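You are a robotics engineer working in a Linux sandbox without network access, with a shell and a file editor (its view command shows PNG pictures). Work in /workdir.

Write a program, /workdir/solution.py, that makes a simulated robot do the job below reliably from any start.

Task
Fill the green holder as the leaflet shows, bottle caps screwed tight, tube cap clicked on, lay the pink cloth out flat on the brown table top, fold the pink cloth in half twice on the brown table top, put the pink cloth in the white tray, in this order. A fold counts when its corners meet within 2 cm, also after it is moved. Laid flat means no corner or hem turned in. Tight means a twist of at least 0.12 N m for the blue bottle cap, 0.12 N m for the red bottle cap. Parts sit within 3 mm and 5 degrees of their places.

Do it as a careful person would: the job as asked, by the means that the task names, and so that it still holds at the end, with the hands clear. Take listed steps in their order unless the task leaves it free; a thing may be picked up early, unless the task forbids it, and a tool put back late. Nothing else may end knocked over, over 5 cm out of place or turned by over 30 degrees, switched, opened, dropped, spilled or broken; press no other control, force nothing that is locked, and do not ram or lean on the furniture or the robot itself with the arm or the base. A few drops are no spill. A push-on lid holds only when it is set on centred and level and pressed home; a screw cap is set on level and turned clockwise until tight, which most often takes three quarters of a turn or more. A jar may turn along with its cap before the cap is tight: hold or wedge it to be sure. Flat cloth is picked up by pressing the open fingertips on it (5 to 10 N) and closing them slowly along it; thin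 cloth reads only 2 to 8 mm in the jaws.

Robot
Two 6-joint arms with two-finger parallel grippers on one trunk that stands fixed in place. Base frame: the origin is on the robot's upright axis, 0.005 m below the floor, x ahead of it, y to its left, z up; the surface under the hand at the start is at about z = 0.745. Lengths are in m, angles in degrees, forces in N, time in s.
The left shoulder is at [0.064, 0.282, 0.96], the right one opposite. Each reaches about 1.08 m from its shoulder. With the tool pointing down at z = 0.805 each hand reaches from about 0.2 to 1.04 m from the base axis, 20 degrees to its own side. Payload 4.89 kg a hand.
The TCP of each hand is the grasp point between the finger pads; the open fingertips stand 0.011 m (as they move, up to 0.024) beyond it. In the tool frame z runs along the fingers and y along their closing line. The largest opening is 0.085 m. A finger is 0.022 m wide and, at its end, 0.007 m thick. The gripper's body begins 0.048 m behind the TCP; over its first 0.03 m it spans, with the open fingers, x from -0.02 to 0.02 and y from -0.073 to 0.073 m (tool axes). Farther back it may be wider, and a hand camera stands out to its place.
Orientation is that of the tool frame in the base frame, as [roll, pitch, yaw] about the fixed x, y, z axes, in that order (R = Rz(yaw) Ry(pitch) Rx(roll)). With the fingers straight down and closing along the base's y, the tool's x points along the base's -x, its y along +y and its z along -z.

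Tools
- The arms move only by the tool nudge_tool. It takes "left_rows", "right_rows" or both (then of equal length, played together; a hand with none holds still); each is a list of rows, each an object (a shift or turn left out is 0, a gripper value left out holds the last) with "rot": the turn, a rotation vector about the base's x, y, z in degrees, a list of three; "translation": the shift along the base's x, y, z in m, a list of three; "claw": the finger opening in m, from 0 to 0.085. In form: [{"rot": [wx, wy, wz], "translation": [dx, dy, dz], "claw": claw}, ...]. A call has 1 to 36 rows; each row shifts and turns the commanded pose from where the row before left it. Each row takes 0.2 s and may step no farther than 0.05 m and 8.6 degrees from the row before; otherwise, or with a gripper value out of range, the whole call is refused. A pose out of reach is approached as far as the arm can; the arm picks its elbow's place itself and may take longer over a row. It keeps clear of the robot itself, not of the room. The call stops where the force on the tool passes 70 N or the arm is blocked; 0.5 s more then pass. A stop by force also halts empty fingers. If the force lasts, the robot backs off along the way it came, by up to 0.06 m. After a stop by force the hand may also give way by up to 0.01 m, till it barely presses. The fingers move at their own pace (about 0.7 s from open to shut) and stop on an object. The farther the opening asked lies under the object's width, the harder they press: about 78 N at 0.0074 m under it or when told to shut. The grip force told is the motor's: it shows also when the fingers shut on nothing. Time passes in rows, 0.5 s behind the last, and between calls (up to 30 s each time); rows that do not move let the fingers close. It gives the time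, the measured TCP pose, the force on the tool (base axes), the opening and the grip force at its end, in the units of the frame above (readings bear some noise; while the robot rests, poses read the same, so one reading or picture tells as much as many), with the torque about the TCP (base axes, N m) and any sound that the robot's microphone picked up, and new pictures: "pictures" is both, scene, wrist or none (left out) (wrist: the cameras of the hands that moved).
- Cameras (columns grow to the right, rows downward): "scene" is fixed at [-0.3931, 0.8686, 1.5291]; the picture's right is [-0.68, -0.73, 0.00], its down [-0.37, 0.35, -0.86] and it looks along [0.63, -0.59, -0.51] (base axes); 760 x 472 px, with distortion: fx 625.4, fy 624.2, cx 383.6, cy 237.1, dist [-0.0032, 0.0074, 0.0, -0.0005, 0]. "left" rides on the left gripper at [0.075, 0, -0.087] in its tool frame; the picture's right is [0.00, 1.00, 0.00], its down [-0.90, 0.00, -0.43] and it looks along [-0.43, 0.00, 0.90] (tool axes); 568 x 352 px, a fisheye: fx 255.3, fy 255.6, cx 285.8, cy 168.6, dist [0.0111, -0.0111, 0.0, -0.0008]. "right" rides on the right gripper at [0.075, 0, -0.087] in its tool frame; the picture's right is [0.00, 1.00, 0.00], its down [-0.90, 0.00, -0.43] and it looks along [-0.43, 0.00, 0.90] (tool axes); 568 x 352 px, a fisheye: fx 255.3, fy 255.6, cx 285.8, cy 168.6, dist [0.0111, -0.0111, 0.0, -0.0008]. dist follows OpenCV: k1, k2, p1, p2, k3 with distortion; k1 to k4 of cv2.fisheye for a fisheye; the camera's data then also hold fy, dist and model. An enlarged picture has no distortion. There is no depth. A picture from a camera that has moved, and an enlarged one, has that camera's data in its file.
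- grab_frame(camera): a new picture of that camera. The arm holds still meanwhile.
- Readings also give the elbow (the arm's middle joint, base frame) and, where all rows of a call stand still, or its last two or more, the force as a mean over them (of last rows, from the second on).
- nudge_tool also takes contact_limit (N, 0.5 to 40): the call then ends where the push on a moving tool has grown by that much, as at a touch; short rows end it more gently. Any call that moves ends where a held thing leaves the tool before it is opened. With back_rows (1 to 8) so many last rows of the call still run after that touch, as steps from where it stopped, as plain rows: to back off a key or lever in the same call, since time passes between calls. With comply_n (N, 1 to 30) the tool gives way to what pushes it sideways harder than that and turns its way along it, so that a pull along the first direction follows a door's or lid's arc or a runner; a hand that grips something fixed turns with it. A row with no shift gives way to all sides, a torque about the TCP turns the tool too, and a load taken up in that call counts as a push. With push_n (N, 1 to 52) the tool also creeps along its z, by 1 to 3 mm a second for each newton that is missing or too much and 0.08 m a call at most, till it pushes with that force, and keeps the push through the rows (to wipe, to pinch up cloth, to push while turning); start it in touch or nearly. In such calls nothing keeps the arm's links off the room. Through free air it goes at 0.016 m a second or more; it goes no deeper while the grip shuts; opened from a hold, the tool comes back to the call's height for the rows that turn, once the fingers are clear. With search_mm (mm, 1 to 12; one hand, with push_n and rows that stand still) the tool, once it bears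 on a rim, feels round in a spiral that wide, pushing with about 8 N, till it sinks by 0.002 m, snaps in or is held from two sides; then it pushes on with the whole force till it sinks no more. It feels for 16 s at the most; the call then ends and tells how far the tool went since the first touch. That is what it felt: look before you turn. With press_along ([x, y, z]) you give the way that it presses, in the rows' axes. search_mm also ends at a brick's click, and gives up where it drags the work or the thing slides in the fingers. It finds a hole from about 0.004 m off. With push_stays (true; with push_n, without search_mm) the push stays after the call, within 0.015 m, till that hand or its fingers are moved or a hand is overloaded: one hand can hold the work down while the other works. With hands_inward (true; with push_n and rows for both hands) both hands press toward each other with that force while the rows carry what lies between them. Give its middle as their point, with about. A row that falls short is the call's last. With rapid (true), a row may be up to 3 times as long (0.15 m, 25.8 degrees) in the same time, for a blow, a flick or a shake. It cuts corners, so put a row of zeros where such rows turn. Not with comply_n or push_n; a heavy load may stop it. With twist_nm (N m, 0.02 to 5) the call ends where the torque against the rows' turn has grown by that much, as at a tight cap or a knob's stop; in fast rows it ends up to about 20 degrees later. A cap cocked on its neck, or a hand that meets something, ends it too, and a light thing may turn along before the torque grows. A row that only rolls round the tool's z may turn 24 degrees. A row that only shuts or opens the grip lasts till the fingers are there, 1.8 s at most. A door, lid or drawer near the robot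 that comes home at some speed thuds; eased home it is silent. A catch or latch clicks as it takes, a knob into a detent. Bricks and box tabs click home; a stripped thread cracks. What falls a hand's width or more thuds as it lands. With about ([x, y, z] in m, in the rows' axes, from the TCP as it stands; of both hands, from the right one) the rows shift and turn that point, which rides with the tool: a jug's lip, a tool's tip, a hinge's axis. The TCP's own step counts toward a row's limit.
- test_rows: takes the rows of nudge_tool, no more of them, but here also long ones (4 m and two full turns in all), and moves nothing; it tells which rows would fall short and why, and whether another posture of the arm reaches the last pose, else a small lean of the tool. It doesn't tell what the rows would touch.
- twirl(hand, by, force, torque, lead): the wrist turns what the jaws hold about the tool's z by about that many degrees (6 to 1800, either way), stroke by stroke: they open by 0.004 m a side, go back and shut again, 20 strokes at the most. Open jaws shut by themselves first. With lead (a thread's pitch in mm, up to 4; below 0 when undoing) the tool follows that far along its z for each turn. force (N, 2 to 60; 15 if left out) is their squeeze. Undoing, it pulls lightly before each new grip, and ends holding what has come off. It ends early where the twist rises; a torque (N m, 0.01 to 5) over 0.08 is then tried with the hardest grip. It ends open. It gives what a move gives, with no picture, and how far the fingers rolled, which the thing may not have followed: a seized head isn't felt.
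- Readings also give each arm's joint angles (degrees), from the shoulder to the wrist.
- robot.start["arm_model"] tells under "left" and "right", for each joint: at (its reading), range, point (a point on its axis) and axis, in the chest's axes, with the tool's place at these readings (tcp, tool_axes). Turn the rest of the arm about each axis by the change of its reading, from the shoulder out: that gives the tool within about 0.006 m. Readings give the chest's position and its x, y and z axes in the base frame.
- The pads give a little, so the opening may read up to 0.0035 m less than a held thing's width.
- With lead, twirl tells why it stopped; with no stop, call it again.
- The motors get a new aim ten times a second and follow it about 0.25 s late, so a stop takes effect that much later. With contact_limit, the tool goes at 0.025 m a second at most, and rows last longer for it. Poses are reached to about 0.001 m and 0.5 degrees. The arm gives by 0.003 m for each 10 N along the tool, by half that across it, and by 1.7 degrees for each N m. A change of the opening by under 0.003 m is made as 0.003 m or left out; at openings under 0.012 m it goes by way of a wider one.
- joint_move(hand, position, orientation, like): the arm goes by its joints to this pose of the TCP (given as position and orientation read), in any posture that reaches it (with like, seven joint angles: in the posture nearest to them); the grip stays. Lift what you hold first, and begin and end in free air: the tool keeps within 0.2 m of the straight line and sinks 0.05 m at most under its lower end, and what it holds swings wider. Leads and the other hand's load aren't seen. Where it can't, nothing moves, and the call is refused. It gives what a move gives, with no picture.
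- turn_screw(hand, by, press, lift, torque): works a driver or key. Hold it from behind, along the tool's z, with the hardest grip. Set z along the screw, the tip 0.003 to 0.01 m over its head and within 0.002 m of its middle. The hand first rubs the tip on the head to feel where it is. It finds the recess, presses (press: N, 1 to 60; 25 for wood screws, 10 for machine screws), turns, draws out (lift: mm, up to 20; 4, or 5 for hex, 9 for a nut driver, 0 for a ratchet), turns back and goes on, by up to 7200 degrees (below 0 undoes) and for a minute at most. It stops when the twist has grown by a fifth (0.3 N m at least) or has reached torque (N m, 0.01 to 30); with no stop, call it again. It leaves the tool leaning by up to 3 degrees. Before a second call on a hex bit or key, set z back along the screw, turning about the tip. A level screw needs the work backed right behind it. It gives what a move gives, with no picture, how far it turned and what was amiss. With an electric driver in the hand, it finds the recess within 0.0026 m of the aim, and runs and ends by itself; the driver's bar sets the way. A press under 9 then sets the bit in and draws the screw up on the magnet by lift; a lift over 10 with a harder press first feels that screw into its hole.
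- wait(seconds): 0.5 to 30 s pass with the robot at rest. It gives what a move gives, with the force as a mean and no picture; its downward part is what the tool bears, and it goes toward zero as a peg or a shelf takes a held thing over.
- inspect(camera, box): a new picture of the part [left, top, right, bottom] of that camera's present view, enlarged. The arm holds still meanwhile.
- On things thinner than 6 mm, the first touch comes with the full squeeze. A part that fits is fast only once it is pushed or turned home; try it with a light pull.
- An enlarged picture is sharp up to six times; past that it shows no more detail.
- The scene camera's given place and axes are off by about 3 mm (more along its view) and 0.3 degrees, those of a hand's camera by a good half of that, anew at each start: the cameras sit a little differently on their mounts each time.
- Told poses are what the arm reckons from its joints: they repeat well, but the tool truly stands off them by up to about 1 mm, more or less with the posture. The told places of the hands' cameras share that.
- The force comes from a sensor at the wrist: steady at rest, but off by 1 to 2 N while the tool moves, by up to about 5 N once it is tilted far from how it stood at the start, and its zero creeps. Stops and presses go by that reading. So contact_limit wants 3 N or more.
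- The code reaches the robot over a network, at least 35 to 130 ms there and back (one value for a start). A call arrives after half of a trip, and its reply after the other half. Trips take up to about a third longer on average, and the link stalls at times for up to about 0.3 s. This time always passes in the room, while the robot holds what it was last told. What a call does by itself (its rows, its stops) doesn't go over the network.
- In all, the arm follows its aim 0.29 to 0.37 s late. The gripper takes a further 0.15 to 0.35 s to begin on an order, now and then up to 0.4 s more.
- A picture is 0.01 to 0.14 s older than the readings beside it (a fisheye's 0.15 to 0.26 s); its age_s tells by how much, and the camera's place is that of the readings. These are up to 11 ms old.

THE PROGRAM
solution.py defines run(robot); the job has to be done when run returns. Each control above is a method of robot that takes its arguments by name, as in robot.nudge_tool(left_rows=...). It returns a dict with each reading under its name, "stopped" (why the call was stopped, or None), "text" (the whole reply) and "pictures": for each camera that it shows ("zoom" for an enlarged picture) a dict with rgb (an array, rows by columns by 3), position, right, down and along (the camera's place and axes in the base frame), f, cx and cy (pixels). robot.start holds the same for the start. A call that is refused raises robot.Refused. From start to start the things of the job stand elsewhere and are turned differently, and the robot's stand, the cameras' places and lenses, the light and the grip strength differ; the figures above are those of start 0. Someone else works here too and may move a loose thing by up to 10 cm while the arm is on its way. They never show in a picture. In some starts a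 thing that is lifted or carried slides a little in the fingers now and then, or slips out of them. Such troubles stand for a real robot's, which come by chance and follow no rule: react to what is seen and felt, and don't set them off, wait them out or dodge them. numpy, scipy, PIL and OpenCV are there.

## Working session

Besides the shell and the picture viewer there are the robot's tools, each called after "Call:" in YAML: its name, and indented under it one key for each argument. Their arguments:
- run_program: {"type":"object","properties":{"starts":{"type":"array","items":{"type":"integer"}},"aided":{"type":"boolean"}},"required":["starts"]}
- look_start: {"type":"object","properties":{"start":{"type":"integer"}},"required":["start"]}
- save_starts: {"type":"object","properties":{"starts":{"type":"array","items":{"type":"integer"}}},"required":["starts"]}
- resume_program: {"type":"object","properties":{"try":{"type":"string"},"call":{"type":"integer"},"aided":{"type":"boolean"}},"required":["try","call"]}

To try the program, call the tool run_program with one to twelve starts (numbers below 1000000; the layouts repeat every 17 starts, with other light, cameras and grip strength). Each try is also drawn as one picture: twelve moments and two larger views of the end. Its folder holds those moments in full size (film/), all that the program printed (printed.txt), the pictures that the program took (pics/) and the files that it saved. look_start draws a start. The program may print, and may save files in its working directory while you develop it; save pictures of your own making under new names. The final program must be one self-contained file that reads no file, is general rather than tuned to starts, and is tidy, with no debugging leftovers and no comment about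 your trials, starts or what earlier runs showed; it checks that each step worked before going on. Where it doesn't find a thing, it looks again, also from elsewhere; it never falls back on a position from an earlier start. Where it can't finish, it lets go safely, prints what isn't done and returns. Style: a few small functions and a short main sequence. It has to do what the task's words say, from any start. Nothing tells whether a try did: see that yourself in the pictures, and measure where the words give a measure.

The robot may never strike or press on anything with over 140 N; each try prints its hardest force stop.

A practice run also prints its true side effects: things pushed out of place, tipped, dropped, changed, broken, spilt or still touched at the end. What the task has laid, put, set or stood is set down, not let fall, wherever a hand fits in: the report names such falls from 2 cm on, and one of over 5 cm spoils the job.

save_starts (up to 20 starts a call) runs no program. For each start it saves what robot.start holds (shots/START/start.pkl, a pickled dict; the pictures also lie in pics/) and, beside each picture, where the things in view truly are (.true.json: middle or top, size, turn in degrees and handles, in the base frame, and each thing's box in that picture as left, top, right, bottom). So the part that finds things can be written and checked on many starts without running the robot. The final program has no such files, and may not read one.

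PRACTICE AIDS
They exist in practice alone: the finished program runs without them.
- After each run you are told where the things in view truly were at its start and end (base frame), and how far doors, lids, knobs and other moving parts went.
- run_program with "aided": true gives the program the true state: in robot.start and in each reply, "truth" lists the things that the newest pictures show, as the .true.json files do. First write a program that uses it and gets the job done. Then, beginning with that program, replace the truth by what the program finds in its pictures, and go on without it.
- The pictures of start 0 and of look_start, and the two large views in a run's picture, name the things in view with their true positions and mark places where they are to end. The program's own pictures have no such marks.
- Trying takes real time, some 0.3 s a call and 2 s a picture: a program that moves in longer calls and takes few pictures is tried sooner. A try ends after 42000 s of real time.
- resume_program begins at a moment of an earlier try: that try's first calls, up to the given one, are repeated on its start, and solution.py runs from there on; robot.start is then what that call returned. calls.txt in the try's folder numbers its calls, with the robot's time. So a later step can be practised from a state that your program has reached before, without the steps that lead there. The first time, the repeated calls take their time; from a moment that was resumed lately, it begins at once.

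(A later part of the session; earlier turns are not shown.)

```bash
cd /workdir && cat src/80_fold.py
```

```text
# ---------------------------------------------------------------- folding the cloth and putting it away

HALF = SIDE / 2
OVER = 0.016
# The first crease is aimed off the middle by this much at one end, since the layers creep as they pass the table's edge.
ALLOWANCE = 0.0025
CLOSE = HALF / 2 - 0.02
FOLDED = (FRONT + 0.09, 0.03)
# Where the first crease is laid: facing the tray, with its near end just over the table's edge.
CREASE = Pose([FRONT - OVER + HALF, -0.035, 0], turn(Z, 90))
# Ways of the fingertips, as (x, z, lean of the wrists toward -x): from the crease, the strip's two ends, the tray's middle.
LAYING = ((0.17, 0.15, 12), (0.14, 0.12, 16), (0.03, 0.025, 32), (0, 0.012, 32))
DRAWING = ((-0.06, 0.03, 0), (0, 0.012, 0))
RETURNING = ((-0.1, 0.085, 5), (-0.16, 0.085, 12))
FOLDING = ((0.035, 0.042, 35), (0.006, 0.021, 40))
INTO_TRAY = ((0.09, 0.175, 12), (0.09, 0.149, 12), (0.07, 0.119, 16), (-0.025, 0.031, 32), (-0.055, 0.018, 32))
# The same from the table's edge.
HANGING = ((0, 0.05, 35), (-0.01, 0.17, 10), (-0.045, 0.3, 0), (-0.035, 0.22, 0), (0.08, 0.11, 0))
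LIFTING = ((0.02, 0.05, 35), (0.08, 0.12, 20), (0.11, 0.175, 12))


def tip_at(point, R):
    return Pose(point - R[:, 2] * fingertip(0), R)


def side_by_side(frames, half=CLOSE):
    """Ways for both hands, to either side of frames, with the jaws across x; close together they lean apart."""
    tools = {side: hand_down(Y, 90 * side, -9) if half < 0.08 else hand_down(Y, 90) for side in (1, -1)}
    return {hand: [frame @ tip_at(Y * side * half, tools[side].R) for frame in frames] for hand, side in zip(HANDS, tools)}


def leaning(frame, x, z, lean):
    return frame @ Pose([x, 0, z], turn(Y, -lean))


def both_reach(rig, frame, half=CLOSE):
    return all(rig.arm[hand].reaches(pose) for hand, (pose,) in side_by_side([frame], half).items())


def along(rig, frame, places, half=CLOSE):
    """Frames for hands side by side through places, with the wrists drawn back as far as their reach asks."""
    options = ([leaning(frame, x, z, each) for each in range(lean, 50, 3)] for x, z, lean in places)
    return [next((each for each in leant if both_reach(rig, each, half)), leant[-1]) for leant in options]


def release(rig, scene, opening, *away):
    """Open both hands, take them off the cloth by way of the given shifts, and park them."""
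    rig.grip(HANDS, opening)
    rig.follow({hand: [rig.pose(hand).shifted(by) for by in away] for hand in HANDS}, step=0.015)
    park(rig, scene, *HANDS)


def neat(scene, outline, longest, least):
    """The outline, if no layer sticks out of the rectangle that a fold should leave, and it fills that rectangle."""
    if np.any(outline.box(scene.table)[1] > longest) or outline.open < least:
        raise Trouble("the corners of the folded cloth do not meet")
    return outline


def first_fold(rig, scene, outline):
    """Lift the cloth by its middle line till both halves hang together, and lay them down."""
    left, right = (tips.mean(axis=0) for tips in outline.tips(scene.table).values())
    right = right + scene.table.R[:, 0] * ALLOWANCE
    line, end = Pose((left + right) / 2, turn(Z, heading(left - right) - 90)), scene.table @ CREASE
    half = norm(left - right) / 2 - 0.024
    laying = along(rig, end, LAYING, half)
    turning = [line.shifted(Z * 0.16).toward(laying[0], share) for share in (0, 0.25, 0.5, 0.75)]
    ways = side_by_side([line] + turning + laying, half)
    pinch(rig, scene, gets_through(rig, scene, ways) and ways)
    draw(rig, ways, slice(1, 6), step=0.02, degrees=6, rest=2)
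    draw(rig, ways, slice(6, None), step=0.02)
    release(rig, scene, 0.016, end.R @ (-0.038, 0, 0.003), end.R @ (-0.038, 0, 0.08))
    return neat(scene, see_cloth(rig, scene, at=FOLDED), (0.309, 0.157), 0.465)


def jaws(frame, lean, opening, x, z, finger=-1):
    """Where leaning jaws are whose lower (-1) or upper (1) fingertip stands at (x, z) in a frame."""
    return leaning(frame, x, z, lean) @ Pose([-finger * opening / 2, 0, fingertip(opening) - fingertip(0)])


def come_to_edge(rig, scene, plan, onward=()):
    """Lower the hands to where a plan begins, with the most lean that the arms allow; gives its ways and openings."""
    for lean in (50, 45, 40, 35, 30):
        frames, openings = plan(lean)
        if openings[0] <= OPEN and gets_through(rig, scene, side_by_side([*frames[:2], frames[-1], *onward])):
            touch_down(rig, scene, side_by_side(frames), openings[0])
            return side_by_side(frames), openings
    raise Trouble("the hands cannot get at the cloth from the table's edge")


def take_at_edge(rig, scene, edge, onward, thickness):
    """Bring the lower fingers in under what hangs over the edge, lift it on them and shut the jaws on all layers."""
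    def scooping(lean):
        wide = min(OPEN, 0.05 / np.sin(np.radians(lean)))
        places = np.r_[[(wide, -0.038, -0.035)], np.linspace((wide, -0.006, -0.035), (0.02, -0.003, 0.002), 8)]
        return [jaws(edge, lean, *place) for place in places], places[:, 0].tolist()

    ways, openings = come_to_edge(rig, scene, scooping, onward)
    rig.follow({hand: way[1:2] for hand, way in ways.items()}, step=0.009)
    rig.rows({hand: [{**row, "claw": claw} for row, claw in zip(rows_along(way[1:]), openings[2:])] for hand, way in ways.items()})
    if all(norm(rig.pose(hand).p - way[-1].p) < 0.004 for hand, way in ways.items()):
        rig.grip(HANDS, 0)
        squeeze(rig, HANDS)
    if not all(thickness < rig.width(hand) < thickness + 0.003 for hand in HANDS):
        release(rig, scene, 0.02, edge.R @ (-0.025, 0, 0.002), edge.R @ (-0.025, 0, 0.08))
        raise Trouble("the cloth's layers were not caught cleanly")
    return side_by_side(onward)


def slide_stack(rig, scene, outline):
    """Slide the stack under the upper fingertips till its open end hangs over the edge; tells whether all of it came along."""
    brink = near_end(scene, outline) @ Pose(X * OVER)
    edge = edge_by(scene, brink)

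    def sliding(lean):
        opening = float((edge.inv()(brink.p)[0] + 0.02) / np.cos(np.radians(lean)))
        return [jaws(brink.toward(edge, share), lean, opening, 0.012, 0.004, 1) for share in np.linspace(0, 1, 9)], [opening]

    ways, (opening,) = come_to_edge(rig, scene, sliding)
    rig.rows({hand: [{}] * 3 + rows_along(way) for hand, way in ways.items()}, push_n=9, press_along=[0, 0, -1])
    release(rig, scene, opening, Z * 0.012, edge.R @ (-0.02, 0, 0.02), edge.R @ (-0.02, 0, 0.1))
    expected = KDTree((edge @ brink.inv())(outline.points))
    return expected.query(see_cloth(rig, scene, at=FOLDED).points)[0].mean() < 0.0025


def near_end(scene, outline):
    """A frame in the middle of the folded cloth's near end, lined up on its corner at the open side."""
    local = scene.table.inv()(outline.points)[:, :2]
    corners = []
    for outward in np.array([(-1, 1), (-1, -1)]):
        around = local[norm(local - local[np.argmax(local @ outward)]) < 0.03]
        corners.append(np.max(around * outward, axis=0) * outward)
    return scene.table @ Pose([*corners[0], 0], turn(Z, heading(corners[0] - corners[1]) - 90)) @ Pose(-Y * HALF / 2)


def edge_by(scene, frame):
    return scene.table @ Pose([FRONT, scene.table.inv()(frame.p)[1], 0])


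def setback(view, corner, inward, sideways):
    """How far inside a corner the innermost layer's edge runs; such an edge shows as a sharp step in brightness."""
    depth, run, slope = np.meshgrid(np.arange(0, 0.04, 0.0005), np.arange(0, 0.062, 0.001), np.linspace(-0.2, 0.2, 17), indexing="ij")
    pixels = view.pixels(corner + (depth + slope * run)[..., None] * inward + (run + 0.008)[..., None] * sideways)
    light = ndimage.map_coordinates(view.light, [pixels[..., 1], pixels[..., 0]], order=1)
    steps = abs(np.median(light[4:] - light[:-4], axis=1)).max(axis=1)
    return 0.0005 * max(np.flatnonzero(steps > 0.06), default=0)


def check_stack(rig, scene, hand, at):
    """Make sure that the cloth lies folded in four, with the corners at its near end together; gives its outline."""
    outline = neat(scene, see_cloth(rig, scene, hand, at=at), (0.165, 0.17), 0.225)
    near = near_end(scene, outline)
    view, local = picture(rig, hand, ring(near.p, 0.1)), near.inv()(outline.points)
    aside = max(0, np.ptp(local[local[:, 0] < 0.03, 1]) - HALF)
    behind = max(setback(view, near([0, side * HALF / 2, 0.006]), near.R[:, 0], -side * near.R[:, 1]) for side in (1, -1))
    if np.hypot(aside, behind) > 0.018:
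        raise Trouble("the corners of the folded cloth do not meet")
    return outline


def second_fold(rig, scene, outline, over):
    """Lift the strip by its near end and draw it up over the table's edge till so much hangs over; then bring its ends together."""
    held = near_end(scene, outline)
    edge = edge_by(scene, held)
    drawn = edge @ Pose(X * (edge.inv()(held.p)[0] + SIDE - over - 0.011))
    ways = take_at_edge(rig, scene, edge, along(rig, edge, HANGING) + along(rig, drawn, DRAWING), 2 * LAYER)
    draw(rig, ways, slice(2), step=0.025, degrees=6)
    for _ in range(3):
        draw(rig, ways, slice(2, 3), step=0.025, degrees=6, rest=2)
        draw(rig, ways, slice(3, len(HANGING)), step=0.018, degrees=5)
        draw(rig, side_by_side(along(rig, drawn, DRAWING)), step=0.018, degrees=5)
        draw(rig, side_by_side(along(rig, drawn, RETURNING)), step=0.018, degrees=5, rest=1)
        free = near_end(scene, cloth_in(picture(rig, "left", ring(edge(X * 0.02), 0.12)), scene.z + 0.001))
        miss = edge.inv()(free.p)[0] + over
        if abs(miss) < 0.004:
            break
        drawn = drawn @ Pose(-X * miss)
    draw(rig, side_by_side(along(rig, free @ held.inv() @ edge, FOLDING)), step=0.014, degrees=5)
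    release(rig, scene, 0.016, free.R @ (-0.025, 0, 0.004), free.R @ (-0.025, 0, 0.08))


def find_tray(rig, scene):
    for x, height in ((-0.17, 0.38), (-0.1, 0.5), (-0.22, 0.5)):
        view = look_down(rig, scene, "right", scene.table([x, TRAY_Y + 0.03, 0]), height, height * 0.8)
        for patch in outlines(view.mask("white"), 2000):
            frame, sides = Outline(view.on_plane(patch, scene.z + TRAY_RIM)).box(scene.table)
            if np.all(abs(sides - TRAY) < 0.025):
                return frame
    raise Trouble("the white tray was not found")


def slide_tray(rig, scene, to):
    """Take the tray by its near rim and slide it to a place."""
    hold = tip_at(np.array([0.003 - TRAY / 2, 0, 0.008]), hand_down(Y, -90).R)
    for _ in range(3):
        if norm(scene.tray.p - to.p) < 0.012:
            return
        rig.move("right", (scene.tray @ hold).shifted(Z * 0.05), claw=0.03)
        rig.move("right", scene.tray @ hold, step=0.006, contact_limit=6)
        rig.grip(["right"], 0.002)
        rig.move("right", to @ hold, step=0.012)
        rig.grip(["right"], 0.03)
        scene.tray = find_tray(rig, scene)


def put_away(rig, scene, home):
    """Draw the tray within reach of both hands, lay the stack in it by its open end, and put the tray back."""
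    places = [home.toward(scene.table @ Pose([-0.215, -0.21, 0]), share) for share in np.linspace(0, 1, 6)]
    scene.tray = find_tray(rig, scene)
    try:
        slide_tray(rig, scene, next((each for each in places if both_reach(rig, leaning(each, 0.095, 0.175, 27))), places[-1]))
        edge = edge_by(scene, near_end(scene, see_cloth(rig, scene, at=FOLDED)))
        onward = along(rig, edge, LIFTING) + along(rig, scene.tray @ Pose(Y * 0.008), INTO_TRAY)
        ways = take_at_edge(rig, scene, edge, onward, 0.003)
        draw(rig, ways, slice(4), step=0.02, degrees=6, rest=2)
        draw(rig, ways, slice(4, None), step=0.015)
        release(rig, scene, 0.016, scene.tray.R @ (-0.026, 0, 0.01), scene.tray.R @ (-0.03, 0, 0.08))
    finally:
        put_down(rig, scene)
        slide_tray(rig, scene, home)
    outline = check_stack(rig, scene, "right", (-0.18, TRAY_Y))
    if abs(scene.tray.inv()(outline.points)[:, :2]).max() > TRAY / 2:
        raise Trouble("the cloth is not inside the tray")


def fold_away(rig, scene):
    """Spread, fold and put away the cloth; what goes wrong on the way is begun again from the flat cloth.

    The fingers get under the stack only at the table's edge. If it does not slide there, it is folded there.
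    """
    scene.cloth, home, slides = scene.cloth[:0], find_tray(rig, scene), True
    for _ in range(6):
        outline = spread_cloth(rig, scene)
        try:
            second_fold(rig, scene, first_fold(rig, scene, outline), -OVER if slides else OVER)
            outline = check_stack(rig, scene, "left", FOLDED)
            if slides and not slide_stack(rig, scene, outline):
                slides = False
                raise Trouble("the cloth's layers slid apart")
            return put_away(rig, scene, home)
        except Trouble as trouble:
            print("Trying again:", trouble)
            put_down(rig, scene)
    raise Trouble("the pink cloth does not lie folded in the tray")
```

```bash
cd /workdir && grep -n -i "twirl" runs/106_start184/log.txt | cut -c1-600; echo; grep -n twirl runs/106_start184/calls.txt | cut -c1-400; cat exp/h1.py exp/cap.py exp/zz.py; cat exp/dbg.py
```

```text
159:[139]     t=309.7 w=275 twirl {'hand': 'left', 'by': 1200, 'force': 15, 'torque': 0.2, 'lead': 3.0} l:[0.7568, 0.4265, 0.8415] [179.7, -0.7, 126.3] F[-0.8, 0.1, -0.3] T[0.01, -0.12, 0.0] w0.0344 g0.0 ['fingers rolled: 736.0', 'strokes: 6', 'stopped: the twist at the wrist rose to the torque asked for']
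193:[168]     t=430.3 w=371 twirl {'hand': 'left', 'by': 1200, 'force': 15, 'torque': 0.2, 'lead': 3.0} l:[0.7628, 0.3816, 0.8424] [-179.4, 0.0, 36.0] F[-0.4, 0.1, -0.3] T[-0.02, -0.06, 0.01] w0.034 g0.1 ['fingers rolled: 1140.0', 'strokes: 7']
201:[175]     t=468.0 w=398 twirl {'hand': 'left', 'by': -1000, 'force': 15, 'lead': -3.0} l:[0.761, 0.3813, 0.8536] [-179.9, 0.4, -23.2] F[-0.6, -0.4, -0.7] T[0.05, -0.09, -0.01] w0.0223 g63.6 ['fingers rolled: -240.0', 'strokes: 2', 'stopped: it has come off its thread and is still held']

139:139 309.7 s twirl
168:168 430.3 s twirl
175:175 468.0 s twirl
def _after(name,fn):
    f=globals()[name]
    def g(*a,**k):
        log('>>',name)
        try: return f(*a,**k)
        finally: fn(*a)
    globals()[name]=g
_fs=find_scene
def find_scene(rig):
    s=_fs(rig); log('TABLE',s.table.p.round(5).tolist(),round(heading(s.table.R[:,0]),2),'mount',rig.mount['left'].p.round(5).tolist()); _S[0]=s
    t=truth(rig,'wiping kit leaflet')
    if t: F=s.leaflet.inv()@Pose(t['centre'],turn(Z,t['yaw']+90))@Pose(-X*0.0965); log('LEAFLET',F.p[:2],round(heading(F.R[:,0]),1))
    return s
def _kitend(rig,scene):
    rig.call('grab_frame',camera='scene')
    for th in scene.things.values(): tr(rig,th,'end')
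    log('KIT DONE',rig.reading['time'])
_after('fill_holder',_kitend)
_after('spread_cloth',lambda rig,s: log('FLAT',rig.reading['time']))
_after('stretch',lambda *a:0)
def stage(scene,o,least): return 'fold1' if least>.4 else 'fold2' if scene.table.inv()(o.centre)[1]>-.15 else 'tray'
_neat=neat
def neat(scene,o,longest,least):
    log('STEP',{'fold1':'first_fold','fold2':'second_fold','tray':'tray'}[stage(scene,o,least)],0,o.box(scene.table)[1],round(o.open,3)); return _neat(scene,o,longest,least)
_sq=squeeze
def squeeze(rig,hands):
    _sq(rig,hands)
    if sys._getframe(1).f_code.co_name=='take_at_edge': log('SCOOPW',f"{rig.width('left')},{rig.width('right')}")
_ss=slide_stack
def slide_stack(rig,scene,outline):
    global KDTree
    K=KDTree; seen=[]
    class Spy(K):
        def query(self,*a,**k):
            r=K.query(self,*a,**k); seen.append(np.mean(r[0])); return r
    KDTree=Spy
    try: r=_ss(rig,scene,outline)
    finally: KDTree=K
    log('SPINE',r,np.round([seen[-1]*1000],1)); return r
_after('slide_tray',lambda rig,s,to: log('TRAY',s.table.inv()(s.tray.p),s.table.inv()(to.p),truth(rig,'white tray') and s.table.inv()(truth(rig,'white tray')['centre'])))
for _nm in ('uncover','drag_free','seek','plan_aside'): _wrapf(_nm)
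_sa=seek_askew
def seek_askew(rig,scene,thing,spot):
    r=_sa(rig,scene,thing,spot); log('ASKEW',thing.name,'v',len(_views)-2,spot,ps(r[0]),round(r[1],2)); tr(rig,thing); return r
CAP=[1900]
_cc=Rig.call
class TimeUp(Exception): pass
def _capped(self,control,**kw):
    if self.reading['time']>CAP[0]: raise TimeUp()
    return _cc(self,control,**kw)
Rig.call=_capped
_run=run
def run(robot):
    try: _run(robot)
    except Exception:
        import traceback; log('CRASH',traceback.format_exc())

# ---------------------------------------------------------------- dev helpers
import pickle, time, sys
np.set_printoptions(precision=4,suppress=True,linewidth=200)
_log=open('log.txt','w'); _t0=time.time(); _n=[0]
def log(*a):
    print(f'[{_n[0]}]',*a,file=_log,flush=True)
_call=Rig.call
def _logged(self,control,**kw):
    r=_call(self,control,**kw); _n[0]+=1
    extra=[l for l in r['text'].split('\n') if not l.startswith(('left_','right_','chest','time','left joints','right joints','truth')) and 'has an f, cx' not in l]
    if control not in('inspect','grab_frame'):
        hs=[h for h in HANDS if h+'_rows' in kw or kw.get('hand')==h] or HANDS
        o={k:v for k,v in kw.items() if not k.endswith('_rows')}
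        log('   ',f"t={r['time']} w={time.time()-_t0:.0f}",control[:5],o or '',*[f"{h[0]}:{r[h+'_position']} {r[h+'_orientation']} F{r[h+'_wrist_force']} T{r[h+'_wrist_torque']} w{r[h+'_gripper_width']} g{r[h+'_grip_force']}" for h in hs],[e[:150] for e in extra] or '')
    return r
Rig.call=_logged
def truth(rig,name):
    for t in rig.reading.get('truth',[]):
        if t['name']==name: return t
def cloth_truth(rig,T=None,tag=''):
    t=truth(rig,'pink cloth')
    if t: log('CLOTH',tag,(np.round(T.inv()(t['own_corners']),3).tolist() if T else t['own_corners']),t['lies_open'],t['top_z'])
    return t
def true_table(rig):
    for cam in ('right','left','scene',None):
        t=truth(rig,'white tray')
        if t: break
        rig.call('grab_frame',camera=cam)
    R=turn(Z,t['yaw']+90)
    return Pose(np.r_[t['centre'][:2],t['foot_top_z'][0]]+R@[0.15,0.33,0],R)
MOUNT0=Pose([0.075,0,-0.087],np.c_[[0,1,0],unit([-0.9026,0,-0.4305]),unit([-0.4305,0,0.9026])])
def looking(cam_pos,along,right):
    a=unit(along); r=np.array(right,float); r=unit(r-a*(r@a))
    return Pose(cam_pos,np.c_[r,np.cross(a,r),a])@MOUNT0.inv()
def zoom(rig,h,box=(150,40,420,250),name=None):
    z=rig.call('inspect',camera=h,box=list(box))['pictures']['zoom']
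    if name: cv2.imwrite(name+'.png',z['rgb'][...,::-1])
    return z
_views=[]
_vinit=View.__init__
def _vsave(self,rig,hand,pic):
    browns=dict(rig.browns)
    _vinit(self,rig,hand,pic)
    d=dict(hand=hand,pic={k:(np.array(v) if k=='rgb' else v) for k,v in pic.items()},reading={k:v for k,v in rig.reading.items() if k not in('pictures','arm_model')},call=_n[0]+0,browns=browns,mount={h:(m.p,m.R) for h,m in rig.mount.items()})
    self.id=len(_views); _views.append(0)
    d['pic']['rgb']=cv2.imencode('.png',d['pic']['rgb'])[1]
    pickle.dump(d,open(f'view{self.id:03d}.pkl','wb'))
View.__init__=_vsave

_cm=Rig.can_move
def _cm2(self,stops):
    tr_=self.robot.test_rows; seen=[]
    class P:
        Refused=self.robot.Refused
        def test_rows(_,**k):
            r=tr_(**k); _n[0]+=1; seen.append(r['text']); return r
    real,self.robot=self.robot,P()
    try: ok=_cm(self,stops)
    finally: self.robot=real
    if not ok: log('NOGO',seen[0][:200].replace('\n',' ') if seen else 'hand gap')
    return ok
Rig.can_move=_cm2
Rig.force=lambda self,hand: np.array(self.reading[hand + "_wrist_force"])
```

```bash
cd /workdir && sed -n 168,215p runs/106_start184/log.txt | cut -c1-330; echo; grep -h "twirl {" runs/*/log.txt | grep "'by': 1200" | grep -o "fingers rolled: [0-9.]*.*" | sed 's/strokes.*stopped/ stopped/' | awk '{print int($3/20)*20, ($0~/torque/)?"torque":"other"}' | sort -n | uniq -c
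```

```text
[146]     t=325.7 w=285 nudge  l:[0.6179, 0.1396, 0.8024] [180.0, -0.5, 164.5] F[-0.3, -0.4, -0.2] T[0.07, -0.04, 0.02] w0.0409 g0.0 
[147]   FIT red cap v 39 1.00 d [ 0.9 -0.4  0. ] [0.  0.  0.7]
[148]     t=326.7 w=286 nudge  l:[0.6186, 0.1394, 0.8026] [180.0, 0.2, 165.5] F[-0.3, 0.2, -0.1] T[-0.02, -0.03, 0.01] w0.0409 g0.0 
[149]     t=328.6 w=287 nudge {'contact_limit': 5} l:[0.6185, 0.1394, 0.7735] [180.0, 0.2, 165.5] F[-0.8, -0.2, 0.1] T[0.03, -0.11, 0.01] w0.0409 g0.1 
[150]     t=330.8 w=289 nudge  l:[0.6184, 0.1394, 0.7735] [180.0, 0.2, 165.5] F[-0.4, -0.1, 0.4] T[0.01, -0.06, 0.02] w0.0229 g24.6 
[151]     t=335.0 w=292 nudge  l:[0.8078, 0.3854, 0.8669] [-179.7, 0.0, -84.3] F[-0.7, -0.5, -0.2] T[0.07, -0.1, 0.0] w0.0229 g25.0 
[152]     t=336.4 w=293 nudge  l:[0.8078, 0.3853, 0.8669] [179.9, -0.2, -84.3] F[-0.8, 0.7, -0.5] T[-0.1, -0.11, 0.0] w0.0347 g0.1 ['heard: thud']
[153]     t=338.0 w=293 wait {'seconds': 1} l:[0.8078, 0.3853, 0.867] [179.9, -0.2, -84.3] F[-0.7, 0.5, -0.3] T[-0.08, -0.1, 0.0] w0.0347 g0.1 r:[0.5646, -0.3693, 0.9918] [180.0, 0.0, 180.0] F[0.0, -0.2, 0.2] T[0.03, -0.02, -0.03] w0.0851 g0.1 
[154] DROP red cap 1.0 [-0.012  0.367  0.105] -> (array([-0.009,  0.369,  0.015]), 16)
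[154] PRINT Trying again: practice drop
[155]     t=339.6 w=295 nudge  l:[0.8075, 0.385, 0.9062] [179.9, -0.2, -84.3] F[-0.9, 0.2, -0.9] T[-0.04, -0.12, 0.0] w0.0409 g0.0 
[156]     t=343.3 w=297 nudge  l:[0.8686, 0.3864, 0.9092] [179.9, -8.0, 180.0] F[-1.4, 0.1, -0.4] T[-0.02, -0.22, 0.0] w0.0851 g0.0 
[157]   SCENE v 40 block:0.21 blower:0.74 tube:0.21 brush:0.47L red ca:1.00 tube c:0.57
[158]     t=344.9 w=298 nudge  l:[0.8737, 0.3875, 0.9084] [-179.7, -8.7, -180.0] F[-0.7, -0.1, -0.4] T[0.01, -0.1, 0.0] w0.0851 g0.0 
[159]   SCENE v 41 block:0.17 blower:0.59 tube:0.17 brush:0.37L red ca:1.00 tube c:0.45
[159] PLAN red cap [811.6, 387.8, 745.5] z[0.0, 0.0, 1.0] yaw11.3 w0.023 o0.041 take [811.6, 387.8, 773.9] z[0.0, 0.0, -1.0] yaw-168.7 0.0066 put [761.5, 380.8, 839.9] z[0.0, 0.0, -1.0] yaw-84.2 0.0080 0.5s
[160]     t=347.7 w=301 nudge  l:[0.8117, 0.388, 0.8018] [-180.0, 0.0, -168.9] F[-0.5, 0.1, -0.2] T[-0.02, -0.09, 0.03] w0.0409 g0.1 
[161]   FIT red cap v 42 0.79 d [2.5 0.4 0. ] [ 0.   0.  -1.3]
[162]     t=348.7 w=302 nudge  l:[0.8141, 0.3881, 0.8019] [-180.0, 0.0, -169.9] F[-0.5, -0.1, -0.1] T[0.02, -0.08, 0.0] w0.0409 g0.0 
[163]     t=350.9 w=303 nudge {'contact_limit': 5} l:[0.814, 0.3881, 0.7743] [-180.0, 0.0, -169.9] F[-0.4, 0.2, 0.1] T[-0.02, -0.05, 0.0] w0.0409 g0.0 
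[164]     t=352.8 w=305 nudge  l:[0.814, 0.3881, 0.7743] [-180.0, 0.0, -169.9] F[-0.5, -0.3, 0.3] T[0.04, -0.08, 0.0] w0.0229 g24.6 
[165]     t=357.0 w=308 nudge  l:[0.7622, 0.3804, 0.8675] [179.9, -0.1, -84.2] F[0.1, 0.2, 0.0] T[-0.02, 0.02, 0.01] w0.0229 g24.6 
[166]     t=359.2 w=310 nudge {'contact_limit': 6} l:[0.7619, 0.3805, 0.8585] [179.9, -0.1, -84.3] F[-1.0, -0.1, 1.4] T[0.0, -0.13, 0.0] w0.0229 g24.1 ["stopped in row 8 (left hand): the force on the tool changed by as much as was asked; the commanded pose now lies on the row's line, as far along as th"]
[167]     t=364.0 w=315 nudge {'push_n': 10, 'search_mm': 4, 'press_along': [0, 0, -1]} l:[0.7633, 0.3812, 0.8465] [179.8, 0.3, -83.7] F[-0.4, 0.0, 0.8] T[0.09, -0.09, 0.01] w0.0223 g22.8 ['the left tool went since the first touch: [0.001, 0.0007, -0.012]', 'stopped in row 3 (left hand): it sank and bears again, or is held from 
[167] SEAT red cap [1.7 0.7 6.2] F [-0.4  0.   0.8]
[168]     t=430.3 w=371 twirl {'hand': 'left', 'by': 1200, 'force': 15, 'torque': 0.2, 'lead': 3.0} l:[0.7628, 0.3816, 0.8424] [-179.4, 0.0, 36.0] F[-0.4, 0.1, -0.3] T[-0.02, -0.06, 0.01] w0.034 g0.1 ['fingers rolled: 1140.0', 'strokes: 7']
[169]     t=431.9 w=372 nudge  l:[0.7628, 0.3816, 0.8424] [-179.4, 0.0, 36.0] F[-1.1, 0.4, -0.2] T[-0.06, -0.15, 0.01] w0.0311 g0.0 
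[170]     t=433.6 w=373 nudge  l:[0.7629, 0.3809, 0.8683] [-179.4, 0.0, 36.0] F[-0.3, 0.0, -0.9] T[0.0, -0.04, 0.01] w0.0311 g0.1 
[171]     t=436.5 w=375 nudge  l:[0.7617, 0.3809, 0.8856] [-179.6, -0.1, 96.1] F[-0.6, 0.2, 0.5] T[-0.02, -0.09, 0.02] w0.0 g48.5 
[172]     t=440.4 w=377 nudge {'contact_limit': 4} l:[0.7619, 0.381, 0.8593] [-179.7, -0.1, 96.1] F[-0.6, 0.2, 1.1] T[-0.03, -0.07, 0.01] w0.0 g53.7 ["stopped in row 17 (left hand): the force on the tool changed by as much as was asked; the commanded pose now lies on the row's line, as far along as t"]
[172] TOP 0.7
[173]     t=446.4 w=380 nudge  l:[0.7635, 0.3811, 0.8903] [179.3, 0.6, -83.8] F[-1.0, 0.4, 0.6] T[-0.06, -0.15, 0.02] w0.0409 g0.1 
[174]     t=449.3 w=382 nudge {'contact_limit': 5} l:[0.7637, 0.3811, 0.846] [-180.0, 0.3, -83.8] F[-0.4, 0.1, 0.5] T[0.0, -0.06, 0.02] w0.0409 g0.1 
[175]     t=468.0 w=398 twirl {'hand': 'left', 'by': -1000, 'force': 15, 'lead': -3.0} l:[0.761, 0.3813, 0.8536] [-179.9, 0.4, -23.2] F[-0.6, -0.4, -0.7] T[0.05, -0.09, -0.01] w0.0223 g63.6 ['fingers rolled: -240.0', 'strokes: 2', 'stopped: it has come off its thread and is still held']
[176]     t=469.6 w=400 nudge  l:[0.761, 0.3813, 0.8535] [-179.9, 0.4, -23.2] F[-0.7, 0.1, -0.7] T[-0.01, -0.13, 0.0] w0.0223 g22.1 
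[177]     t=475.6 w=407 nudge  l:[0.8228, 0.3903, 0.834] [180.0, 1.8, -170.4] F[-1.8, 0.3, 5.9] T[-0.09, -0.1, 0.0] w0.022 g22.5 ['stops so far: 1, the hardest at 74 N', 'stopped in row 24 (left hand): the force on the tool passed its limit at 74 N (the readings are from after the stop); the commanded pose is now the me']
[177] PRINT Trying again: the hand was stopped on its way: stopped in row 24 (left hand): the force on the tool passed its limit at 74 N (the readings are from after the stop); the commanded pose is now the measured one
[178]     t=477.1 w=408 nudge  l:[0.822, 0.3899, 0.8744] [179.9, 1.9, -170.4] F[-0.3, 0.0, -0.5] T[0.0, -0.05, 0.0] w0.0275 g0.0 ['stops so far: 1, the hardest at 74 N']
[179]     t=478.9 w=409 nudge  l:[0.8847, 0.3905, 0.9081] [-180.0, -8.6, -179.9] F[-1.6, -0.3, -0.7] T[0.03, -0.22, -0.01] w0.0848 g0.0 ['stops so far: 1, the hardest at 74 N']
[180]   SCENE v 43 block:0.13 blower:0.48 tube:0.13 brush:0.30L red ca:0.82L tube c:0.36
[181]     t=480.9 w=412 nudge  l:[0.9052, 0.4798, 0.9132] [179.9, -4.2, -179.9] F[-0.5, -0.5, -0.2] T[0.07, -0.06, 0.0] w0.0848 g0.0 ['stops so far: 1, the hardest at 74 N']
[182]   SCENE v 44 block:0.11 blower:0.38 tube:0.11 brush:0.24L red ca:0.90L tube c:0.29
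[182] >> plan_aside
[182] PLAN red cap [849.6, 468.4, 756.7] z[0.4, 0.917, 0.0] yaw156.4 w0.023 o0.041 take [858.1, 487.9, 772.4] z[-0.2, -0.458, -0.866] yaw66.4 0.0103 put [682.5, 493.3, 766.7] z[-0.75, -0.433, -0.5] yaw-150.0 0.0094 0.5s
[183]     t=486.2 w=416 nudge  l:[0.8631, 0.5009, 0.7981] [-180.0, 29.9, 66.4] F[0.3, -2.0, -1.4] T[0.16, 0.07, -0.07] w0.0409 g0.0 ['stops so far: 1, the hardest at 74 N']
[184]   FIT red cap v 45 1.00 d [ 0.6 -0.1  0. ] [-0.  -0.  -0.2]
[185]     t=487.3 w=417 nudge  l:[0.8641, 0.5015, 0.7981] [-180.0, 29.9, 66.4] F[0.6, -1.6, -0.9] T[0.14, 0.1, -0.08] w0.0409 g0.0 ['stops so far: 1, the hardest at 74 N']
[186]     t=489.2 w=418 nudge {'contact_limit': 5} l:[0.8583, 0.4879, 0.7722] [179.6, 30.3, 66.2] F[0.4, -1.8, -0.9] T[0.16, 0.08, -0.08] w0.0409 g0.1 ['stops so far: 1, the hardest at 74 N']

     47 700 torque
    143 720 torque
      4 740 torque
      1 860 torque
      5 900 torque
      1 920 torque
      1 940 torque
      1 960 other
      1 960 torque
      1 1140 other
```

```bash
cd /workdir && grep "twirl {" runs/*/log.txt | grep "'by': 1200" | grep -E "rolled: (8[0-9][0-9]|9[0-9][0-9])" | sed 's/l:\[.*g0\.[0-9]//' | cut -c1-330; echo; grep -h -E "SEAT (red|blue) cap" runs/10*/log.txt | awk '{print $0}' | cut -c1-80 | head -60 | paste - - ; grep "twirl {" runs/*/log.txt | grep "'by': -" | sed 's/l:\[.*g[0-9.]* //' | cut -c1-300
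```

```text
runs/018_start10/log.txt:[62]     t=170.5 w=196 twirl {'hand': 'left', 'by': 1200, 'force': 15, 'torque': 0.2, 'lead': 3.0}  ['fingers rolled: 956.0', 'strokes: 8', 'stopped: the twist at the wrist rose to the torque asked for']
runs/060_start16/log.txt:[86]     t=231.7 w=236 twirl {'hand': 'left', 'by': 1200, 'force': 15, 'torque': 0.2, 'lead': 3.0}  ['fingers rolled: 908.0', 'strokes: 7', 'stopped: the twist at the wrist rose to the torque asked for']
runs/061_start6/log.txt:[151]     t=344.5 w=365 twirl {'hand': 'left', 'by': 1200, 'force': 15, 'torque': 0.2, 'lead': 3.0}  ['fingers rolled: 902.0', 'strokes: 7', 'stopped: the twist at the wrist rose to the torque asked for']
runs/083_start19/log.txt:[75]     t=262.5 w=245 twirl {'hand': 'left', 'by': 1200, 'force': 15, 'torque': 0.2, 'lead': 3.0}  ['fingers rolled: 914.0', 'strokes: 7', 'stopped: the twist at the wrist rose to the torque asked for']
runs/090_start137/log.txt:[63]     t=186.4 w=185 twirl {'hand': 'left', 'by': 1200, 'force': 15, 'torque': 0.2, 'lead': 3.0}  ['fingers rolled: 910.0', 'strokes: 7', 'stopped: the twist at the wrist rose to the torque asked for']
runs/103_start162/log.txt:[72]     t=199.3 w=180 twirl {'hand': 'left', 'by': 1200, 'force': 15, 'torque': 0.2, 'lead': 3.0}  ['fingers rolled: 907.0', 'strokes: 7', 'stopped: the twist at the wrist rose to the torque asked for']
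runs/103_start162/log.txt:[93]     t=296.7 w=255 twirl {'hand': 'left', 'by': 1200, 'force': 15, 'torque': 0.2, 'lead': 3.0}  ['fingers rolled: 920.0', 'strokes: 7', 'stopped: the twist at the wrist rose to the torque asked for']
runs/104_start164/log.txt:[77]     t=263.6 w=229 twirl {'hand': 'left', 'by': 1200, 'force': 15, 'torque': 0.2, 'lead': 3.0}  ['fingers rolled: 869.0', 'strokes: 7', 'stopped: the twist at the wrist rose to the torque asked for']
runs/105_start178/log.txt:[63]     t=200.9 w=189 twirl {'hand': 'left', 'by': 1200, 'force': 15, 'torque': 0.2, 'lead': 3.0}  ['fingers rolled: 966.0', 'strokes: 8', 'stopped: the twist at the wrist rose to the torque asked for']
runs/106_start177/log.txt:[163]     t=428.6 w=360 twirl {'hand': 'left', 'by': 1200, 'force': 15, 'torque': 0.2, 'lead': 3.0}  ['fingers rolled: 960.0', 'strokes: 6']

[60] SEAT blue cap [-0.5  0.1  6.4] F [ 0.  -0.1  1.3]	[74] SEAT red cap [ 0.3 -0.1  6.5] F [ 0.3 -0.4  0.7]
[60] SEAT blue cap [0.4 0.5 6.4] F [-0.3  0.   0.8]	[74] SEAT red cap [0.6 0.1 9. ] F [-1.2 -0.1 -0.6]
[67] SEAT blue cap [ 0.2 -0.1  6.5] F [-0.1 -0.2  0.9]	[81] SEAT red cap [-0.4 -0.1  6.7] F [-0.2  0.   1.5]
[64] SEAT blue cap [ 0.3 -0.3  6.3] F [ 0.2 -0.2  0.6]	[78] SEAT red cap [0.8 0.5 8.7] F [ 0.   0.2 -0.4]
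[60] SEAT blue cap [ 0.  -0.2  6.5] F [ 0.3 -0.1  1.1]	[74] SEAT red cap [0.6 0.1 8.9] F [ 0.5  0.2 -0.5]
[60] SEAT blue cap [-0.3 -0.5  6.5] F [-0.2  0.  -0.1]	[74] SEAT red cap [ 0.1 -0.1  6. ] F [0.3 0.  1. ]
[60] SEAT blue cap [0.1 0.1 6. ] F [ 0.1 -0.3  1.7]	[74] SEAT red cap [0.2 0.  6.3] F [ 0.  -0.3  1.4]
[60] SEAT blue cap [-0.2 -0.2  6.2] F [-0.2 -0.5  0.8]	[74] SEAT red cap [0.1 0.3 6.4] F [0.  0.  0.6]
[60] SEAT blue cap [-0.3  0.4  6.2] F [-0.8 -0.3  2.5]	[74] SEAT red cap [-0.2  0.2  6.4] F [ 0.  -0.5  1.7]
[71] SEAT blue cap [ 0.7 -0.2  9.3] F [-0.2  0.6 -0.2]	[92] SEAT red cap [ 0.2 -0.1  9.2] F [-0.1  1.2  0. ]
[60] SEAT blue cap [-0.2  0.3  6.4] F [-0.1  0.3  1.4]	[74] SEAT red cap [ 0.2 -0.2  6.2] F [-0.2  0.5  1.4]
[66] SEAT blue cap [-0.2  0.2  6.4] F [0.9 0.1 0. ]	[80] SEAT red cap [-0.3 -0.5  6.7] F [1.  0.5 0.8]
[62] SEAT blue cap [-0.4 -0.6  6.6] F [ 0.2 -0.2  0.4]	[76] SEAT red cap [0.6 0.  8.9] F [ 0.5  0.5 -0.2]
[62] SEAT blue cap [0.2 0.1 6.3] F [-0.4 -0.8  1.3]	[76] SEAT red cap [ 0.1 -0.1  6.7] F [ 0.3 -0.5  1.4]
[62] SEAT blue cap [ 0.4 -0.6  6.6] F [ 0.3 -0.1  1.5]	[76] SEAT red cap [ 0.3 -0.3  6.4] F [ 0.  -0.3  0.4]
[66] SEAT blue cap [-0.2 -0.1  6.4] F [ 0.3 -1.2  0.4]	[80] SEAT red cap [ 0.1 -0.4  6.6] F [-0.3  0.3  0.7]
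[62] SEAT blue cap [0.1 0.8 8.6] F [-0.4 -0.2 -0.5]	[76] SEAT red cap [0.1 0.5 6.4] F [0.2 0.4 2. ]
[62] SEAT blue cap [-0.1  0.2  8.4] F [ 0.3  0.2 -0.7]	[76] SEAT red cap [ 0.5 -0.1  6.7] F [ 0.7 -0.2  0. ]
[62] SEAT blue cap [ 0.6 -0.2  6.2] F [-0.1  0.2  1.6]	[76] SEAT red cap [ 0.1 -0.8  9. ] F [-0.4 -0.2  1.5]
[64] SEAT blue cap [-0.1 -0.3  6.4] F [0.2 0.1 0.6]	[117] SEAT red cap [ 0.2 -0.2  6.6] F [-0.2  0.3  0.3]
[62] SEAT blue cap [0.  0.5 6.4] F [0.  0.6 0.7]	[76] SEAT red cap [0.7 0.4 6.2] F [-0.3  0.4  0.9]
[62] SEAT blue cap [-0.3  0.4  6.3] F [ 0.6 -0.8  2.2]	[76] SEAT red cap [-0.   0.2  6.3] F [-0.3 -0.8  1.4]
[62] SEAT blue cap [0.3 0.6 6.2] F [0.  0.6 0.3]	[76] SEAT red cap [ 0.3 -0.2  6.3] F [0.2 0.3 0.9]
[64] SEAT blue cap [-0.2 -0.1  6.2] F [0.  0.6 0.7]	[78] SEAT red cap [-0.   0.1  6.3] F [0.1 1.1 0.4]
[62] SEAT blue cap [0.5 0.3 6.4] F [-0.4 -0.3  1. ]	[76] SEAT red cap [0.2 0.4 6.1] F [ 0.2 -0.6  0.9]
[72] SEAT blue cap [ 0.6 -0.2  8.5] F [-0.6 -1.  -1.2]	[86] SEAT red cap [ 0.5 -0.2  6.7] F [-0.1 -1.4  1.7]
[62] SEAT blue cap [0.5 0.5 6.2] F [0.3 0.2 0.1]	[76] SEAT red cap [0.5 0.4 6.3] F [0.  0.4 0.7]
[62] SEAT blue cap [-0.   0.3  6.7] F [-0.2  0.1  1.2]	[76] SEAT red cap [-0.3  0.2  6.6] F [-0.3  0.3  1.3]
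[62] SEAT blue cap [ 0.2 -0.3  6.5] F [ 0.3  1.2 -0.7]	[76] SEAT red cap [0.5 0.5 6.4] F [0.3 2.3 0.5]
[62] SEAT blue cap [0.2 0.2 8.8] F [-0.2  0.5 -1. ]	[76] SEAT red cap [-0.7 -0.5  6.1] F [-0.5 -0.1  0.7]
runs/018_start10/log.txt:[69]     t=247.1 w=265 twirl {'hand': 'left', 'by': -1000, 'force': 15, 'lead': -3.0} ['fingers rolled: -790.0', 'strokes: 5', 'stopped: it has come off its thread and is still held']
runs/018_start10/log.txt:[97]     t=416.5 w=425 twirl {'hand': 'left', 'by': -1000, 'force': 15, 'lead': -3.0} ['fingers rolled: -790.0', 'strokes: 6', 'stopped: it has come off its thread and is still held']
runs/018_start10/log.txt:[125]     t=578.0 w=584 twirl {'hand': 'left', 'by': -1000, 'force': 15, 'lead': -3.0} ['fingers rolled: -790.0', 'strokes: 5', 'stopped: it has come off its thread and is still held']
runs/018_start10/log.txt:[160]     t=747.1 w=748 twirl {'hand': 'left', 'by': -1000, 'force': 15, 'lead': -3.0} ['fingers rolled: -790.0', 'strokes: 5', 'stopped: it has come off its thread and is still held']
runs/018_start10/log.txt:[188]     t=916.2 w=913 twirl {'hand': 'left', 'by': -1000, 'force': 15, 'lead': -3.0} ['fingers rolled: -791.0', 'strokes: 6', 'stopped: it has come off its thread and is still held']
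runs/106_start177/log.txt:[170]     t=498.7 w=412 twirl {'hand': 'left', 'by': -1000, 'force': 15, 'lead': -3.0} ['fingers rolled: -780.0', 'strokes: 5', 'stopped: it has come off its thread and is still held']
runs/106_start184/log.txt:[175]     t=468.0 w=398 twirl {'hand': 'left', 'by': -1000, 'force': 15, 'lead': -3.0} ['fingers rolled: -240.0', 'strokes: 2', 'stopped: it has come off its thread and is still held']
```

```bash
cd /workdir && grep -n -A22 "^\[160\]" runs/106_start177/log.txt | cut -c1-330 | head -40; echo; grep -A8 "^\[62\]" runs/018_start10/log.txt | cut -c1-300 | head -14; grep -h "^\[[0-9]*\] TOP" runs/10[3-5]*/log.txt | awk '{print $3}' | sort -n | awk '{a[NR]=$1} END {print NR, a[1],a[2],a[3],a[int(NR/2)],a[NR-2],a[NR-1],a[NR]}'
```

```text
189:[160]     t=356.6 w=306 nudge  l:[0.8099, 0.2821, 0.7646] [-180.0, 0.1, 174.1] F[-0.3, -0.4, 0.6] T[0.08, -0.03, 0.02] w0.0228 g35.7 
190-[161]     t=360.8 w=310 nudge  l:[0.7596, 0.2803, 0.8577] [-179.8, 0.0, 90.9] F[-0.1, -0.6, -0.5] T[0.12, 0.01, 0.0] w0.0228 g35.8 
191-[162]     t=364.3 w=313 nudge {'contact_limit': 6} l:[0.76, 0.2795, 0.8371] [-179.8, 0.0, 90.9] F[-0.3, -1.0, 0.9] T[0.07, -0.04, -0.01] w0.0228 g35.9 ["stopped in row 14 (left hand): the force on the tool changed by as much as was asked; the commanded pose now lies on the row's line, as far along as t"]
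192-[162] SEAT red cap [-0.2 -0.8  6.5] F [-0.3 -1.   0.9]
193-[163]     t=428.6 w=360 twirl {'hand': 'left', 'by': 1200, 'force': 15, 'torque': 0.2, 'lead': 3.0} l:[0.7608, 0.2809, 0.8338] [-179.2, 0.1, 31.0] F[-0.7, -0.5, -0.4] T[0.1, -0.1, 0.0] w0.0346 g0.6 ['fingers rolled: 960.0', 'strokes: 6']
194-[164]     t=430.2 w=361 nudge  l:[0.7608, 0.2809, 0.8338] [-179.2, 0.1, 31.0] F[-0.9, -0.8, -0.6] T[0.14, -0.13, -0.01] w0.0304 g0.0 
195-[165]     t=432.0 w=362 nudge  l:[0.76, 0.2803, 0.8597] [-179.2, 0.1, 31.0] F[0.2, -0.9, -1.1] T[0.13, 0.04, -0.02] w0.0304 g0.2 
196-[166]     t=435.0 w=364 nudge  l:[0.7606, 0.2823, 0.8763] [179.9, 0.1, 90.6] F[-0.6, -1.1, 0.0] T[0.15, -0.09, -0.01] w0.0 g69.4 
197-[167]     t=438.9 w=367 nudge {'contact_limit': 4} l:[0.7604, 0.2819, 0.8501] [179.9, 0.1, 90.6] F[-0.1, -0.9, 0.7] T[0.15, 0.03, 0.03] w0.0 g84.8 ["stopped in row 17 (left hand): the force on the tool changed by as much as was asked; the commanded pose now lies on the row's line, as far along as t"]
198-[167] TOP 0.6
199-[168]     t=440.5 w=368 nudge  l:[0.76, 0.2794, 0.8814] [-179.8, -0.1, 90.9] F[0.1, -0.4, -0.4] T[0.08, 0.03, -0.02] w0.0407 g0.0 
200-[169]     t=443.7 w=370 nudge {'contact_limit': 5} l:[0.7601, 0.2796, 0.8367] [-179.8, -0.1, 90.9] F[0.0, -0.5, -0.6] T[0.07, 0.0, 0.02] w0.0407 g0.1 
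201-[170]     t=498.7 w=412 twirl {'hand': 'left', 'by': -1000, 'force': 15, 'lead': -3.0} l:[0.7593, 0.2815, 0.8488] [-179.9, 0.1, -29.0] F[-0.4, -0.8, -0.3] T[0.13, -0.04, 0.01] w0.0228 g94.3 ['fingers rolled: -780.0', 'strokes: 5', 'stopped: it has come off its thread and is still held']
202-[171]     t=500.3 w=413 nudge  l:[0.7593, 0.2816, 0.8488] [-179.9, 0.1, -29.0] F[-0.1, -0.5, -0.5] T[0.1, -0.01, 0.02] w0.0228 g32.6 
203-[172]     t=506.4 w=419 nudge  l:[0.8097, 0.2815, 0.7846] [179.8, 0.1, 174.3] F[0.0, -1.2, -0.1] T[0.18, 0.01, 0.02] w0.0228 g33.0 
204-[173]     t=508.3 w=420 nudge {'contact_limit': 4} l:[0.8093, 0.2822, 0.7745] [180.0, -0.1, 173.9] F[-0.2, -1.0, 0.5] T[0.16, -0.04, 0.0] w0.0228 g32.7 ["stopped in row 7 (left hand): the force on the tool changed by as much as was asked; the commanded pose now lies on the row's line, as far along as th"]
205-[174]     t=509.6 w=421 nudge  l:[0.8093, 0.2822, 0.7745] [180.0, -0.1, 173.9] F[-0.3, -0.9, -0.3] T[0.15, -0.01, 0.0] w0.0308 g0.0 
206-[175]     t=511.4 w=422 nudge  l:[0.8092, 0.282, 0.8024] [180.0, -0.1, 173.9] F[0.1, -0.9, -0.7] T[0.14, 0.03, -0.01] w0.0308 g0.6 
207-[175] PRINT Trying again: the red cap did not sit right
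208-[176]     t=513.0 w=423 nudge  l:[0.8094, 0.2818, 0.8426] [180.0, -0.1, 173.9] F[-0.3, -0.1, -0.3] T[0.05, -0.06, 0.01] w0.0369 g0.6 
209-[177]     t=514.8 w=424 nudge  l:[0.8697, 0.2825, 0.8991] [-179.8, -8.4, -179.9] F[-0.8, -0.5, -0.6] T[0.08, -0.08, -0.02] w0.0851 g0.1 
210-[178]   SCENE v 38 block:0.01 blower:0.34 tube:0.49 brush:0.40L red ca:1.00 tube c:0.34
211-[178] PLAN red cap [812.7, 282.8, 736.4] z[0.0, 0.0, 1.0] yaw-4.6 w0.023 o0.041 take [812.7, 282.8, 764.8] z[0.0, 0.0, -1.0] yaw175.4 0.0084 put [760.1, 281.5, 830.8] z[0.0, 0.0, -1.0] yaw90.6 0.0080 0.6s

[62]     t=170.5 w=196 twirl {'hand': 'left', 'by': 1200, 'force': 15, 'torque': 0.2, 'lead': 3.0} l:[0.733, 0.3344, 0.8297] [180.0, 0.2, -166.5] F[0.4, 0.3, -0.2] T[-0.05, 0.06, 0.01] w0.0331 g0.0 ['fingers rolled: 956.0', 'strokes: 8', 'stopped: the twist at the wrist rose to the torque asked for'
[63]     t=172.1 w=198 nudge  l:[0.733, 0.3343, 0.8297] [180.0, 0.2, -166.5] F[0.2, 0.4, -0.2] T[-0.07, 0.05, 0.01] w0.0304 g0.1 
[64]     t=173.8 w=199 nudge  l:[0.733, 0.3346, 0.8547] [180.0, 0.2, -166.5] F[-0.4, 0.3, -0.2] T[-0.06, -0.05, 0.0] w0.0304 g0.0 
[65]     t=175.3 w=200 nudge  l:[0.7335, 0.3337, 0.8588] [180.0, 0.2, -166.5] F[0.0, -0.2, -0.6] T[0.02, 0.0, 0.01] w0.0 g40.1 
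[66]     t=177.6 w=202 nudge {'contact_limit': 5} l:[0.7333, 0.3337, 0.8497] [180.0, 0.2, -166.5] F[-0.1, -0.3, 0.6] T[0.05, -0.02, 0.01] w0.0 g45.2 ["stopped in row 8 (left hand): the force on the tool changed by as much as was asked; the commanded pose now lies on the row's line, as far along as t
[66] TOP blue cap 4.4
[67]     t=178.9 w=203 nudge  l:[0.7333, 0.3338, 0.8592] [180.0, 0.2, -166.5] F[0.0, -0.4, -0.7] T[0.06, 0.01, 0.0] w0.041 g0.1 
[68]     t=181.8 w=205 nudge  l:[0.7338, 0.335, 0.8365] [-180.0, 0.6, -92.6] F[0.1, 0.4, -0.4] T[-0.05, 0.02, 0.01] w0.041 g0.0 
[69]     t=247.1 w=265 twirl {'hand': 'left', 'by': -1000, 'force': 15, 'lead': -3.0} l:[0.7335, 0.3334, 0.8505] [-179.4, 0.1, -23.0] F[0.1, 0.0, -0.6] T[0.01, 0.03, -0.01] w0.0226 g54.6 ['fingers rolled: -790.0', 'strokes: 5', 'stopped: it has come off its thread and is still held']
331 -2.9 -2.2 -2.0 0.0 1.7 1.7 1.7
```

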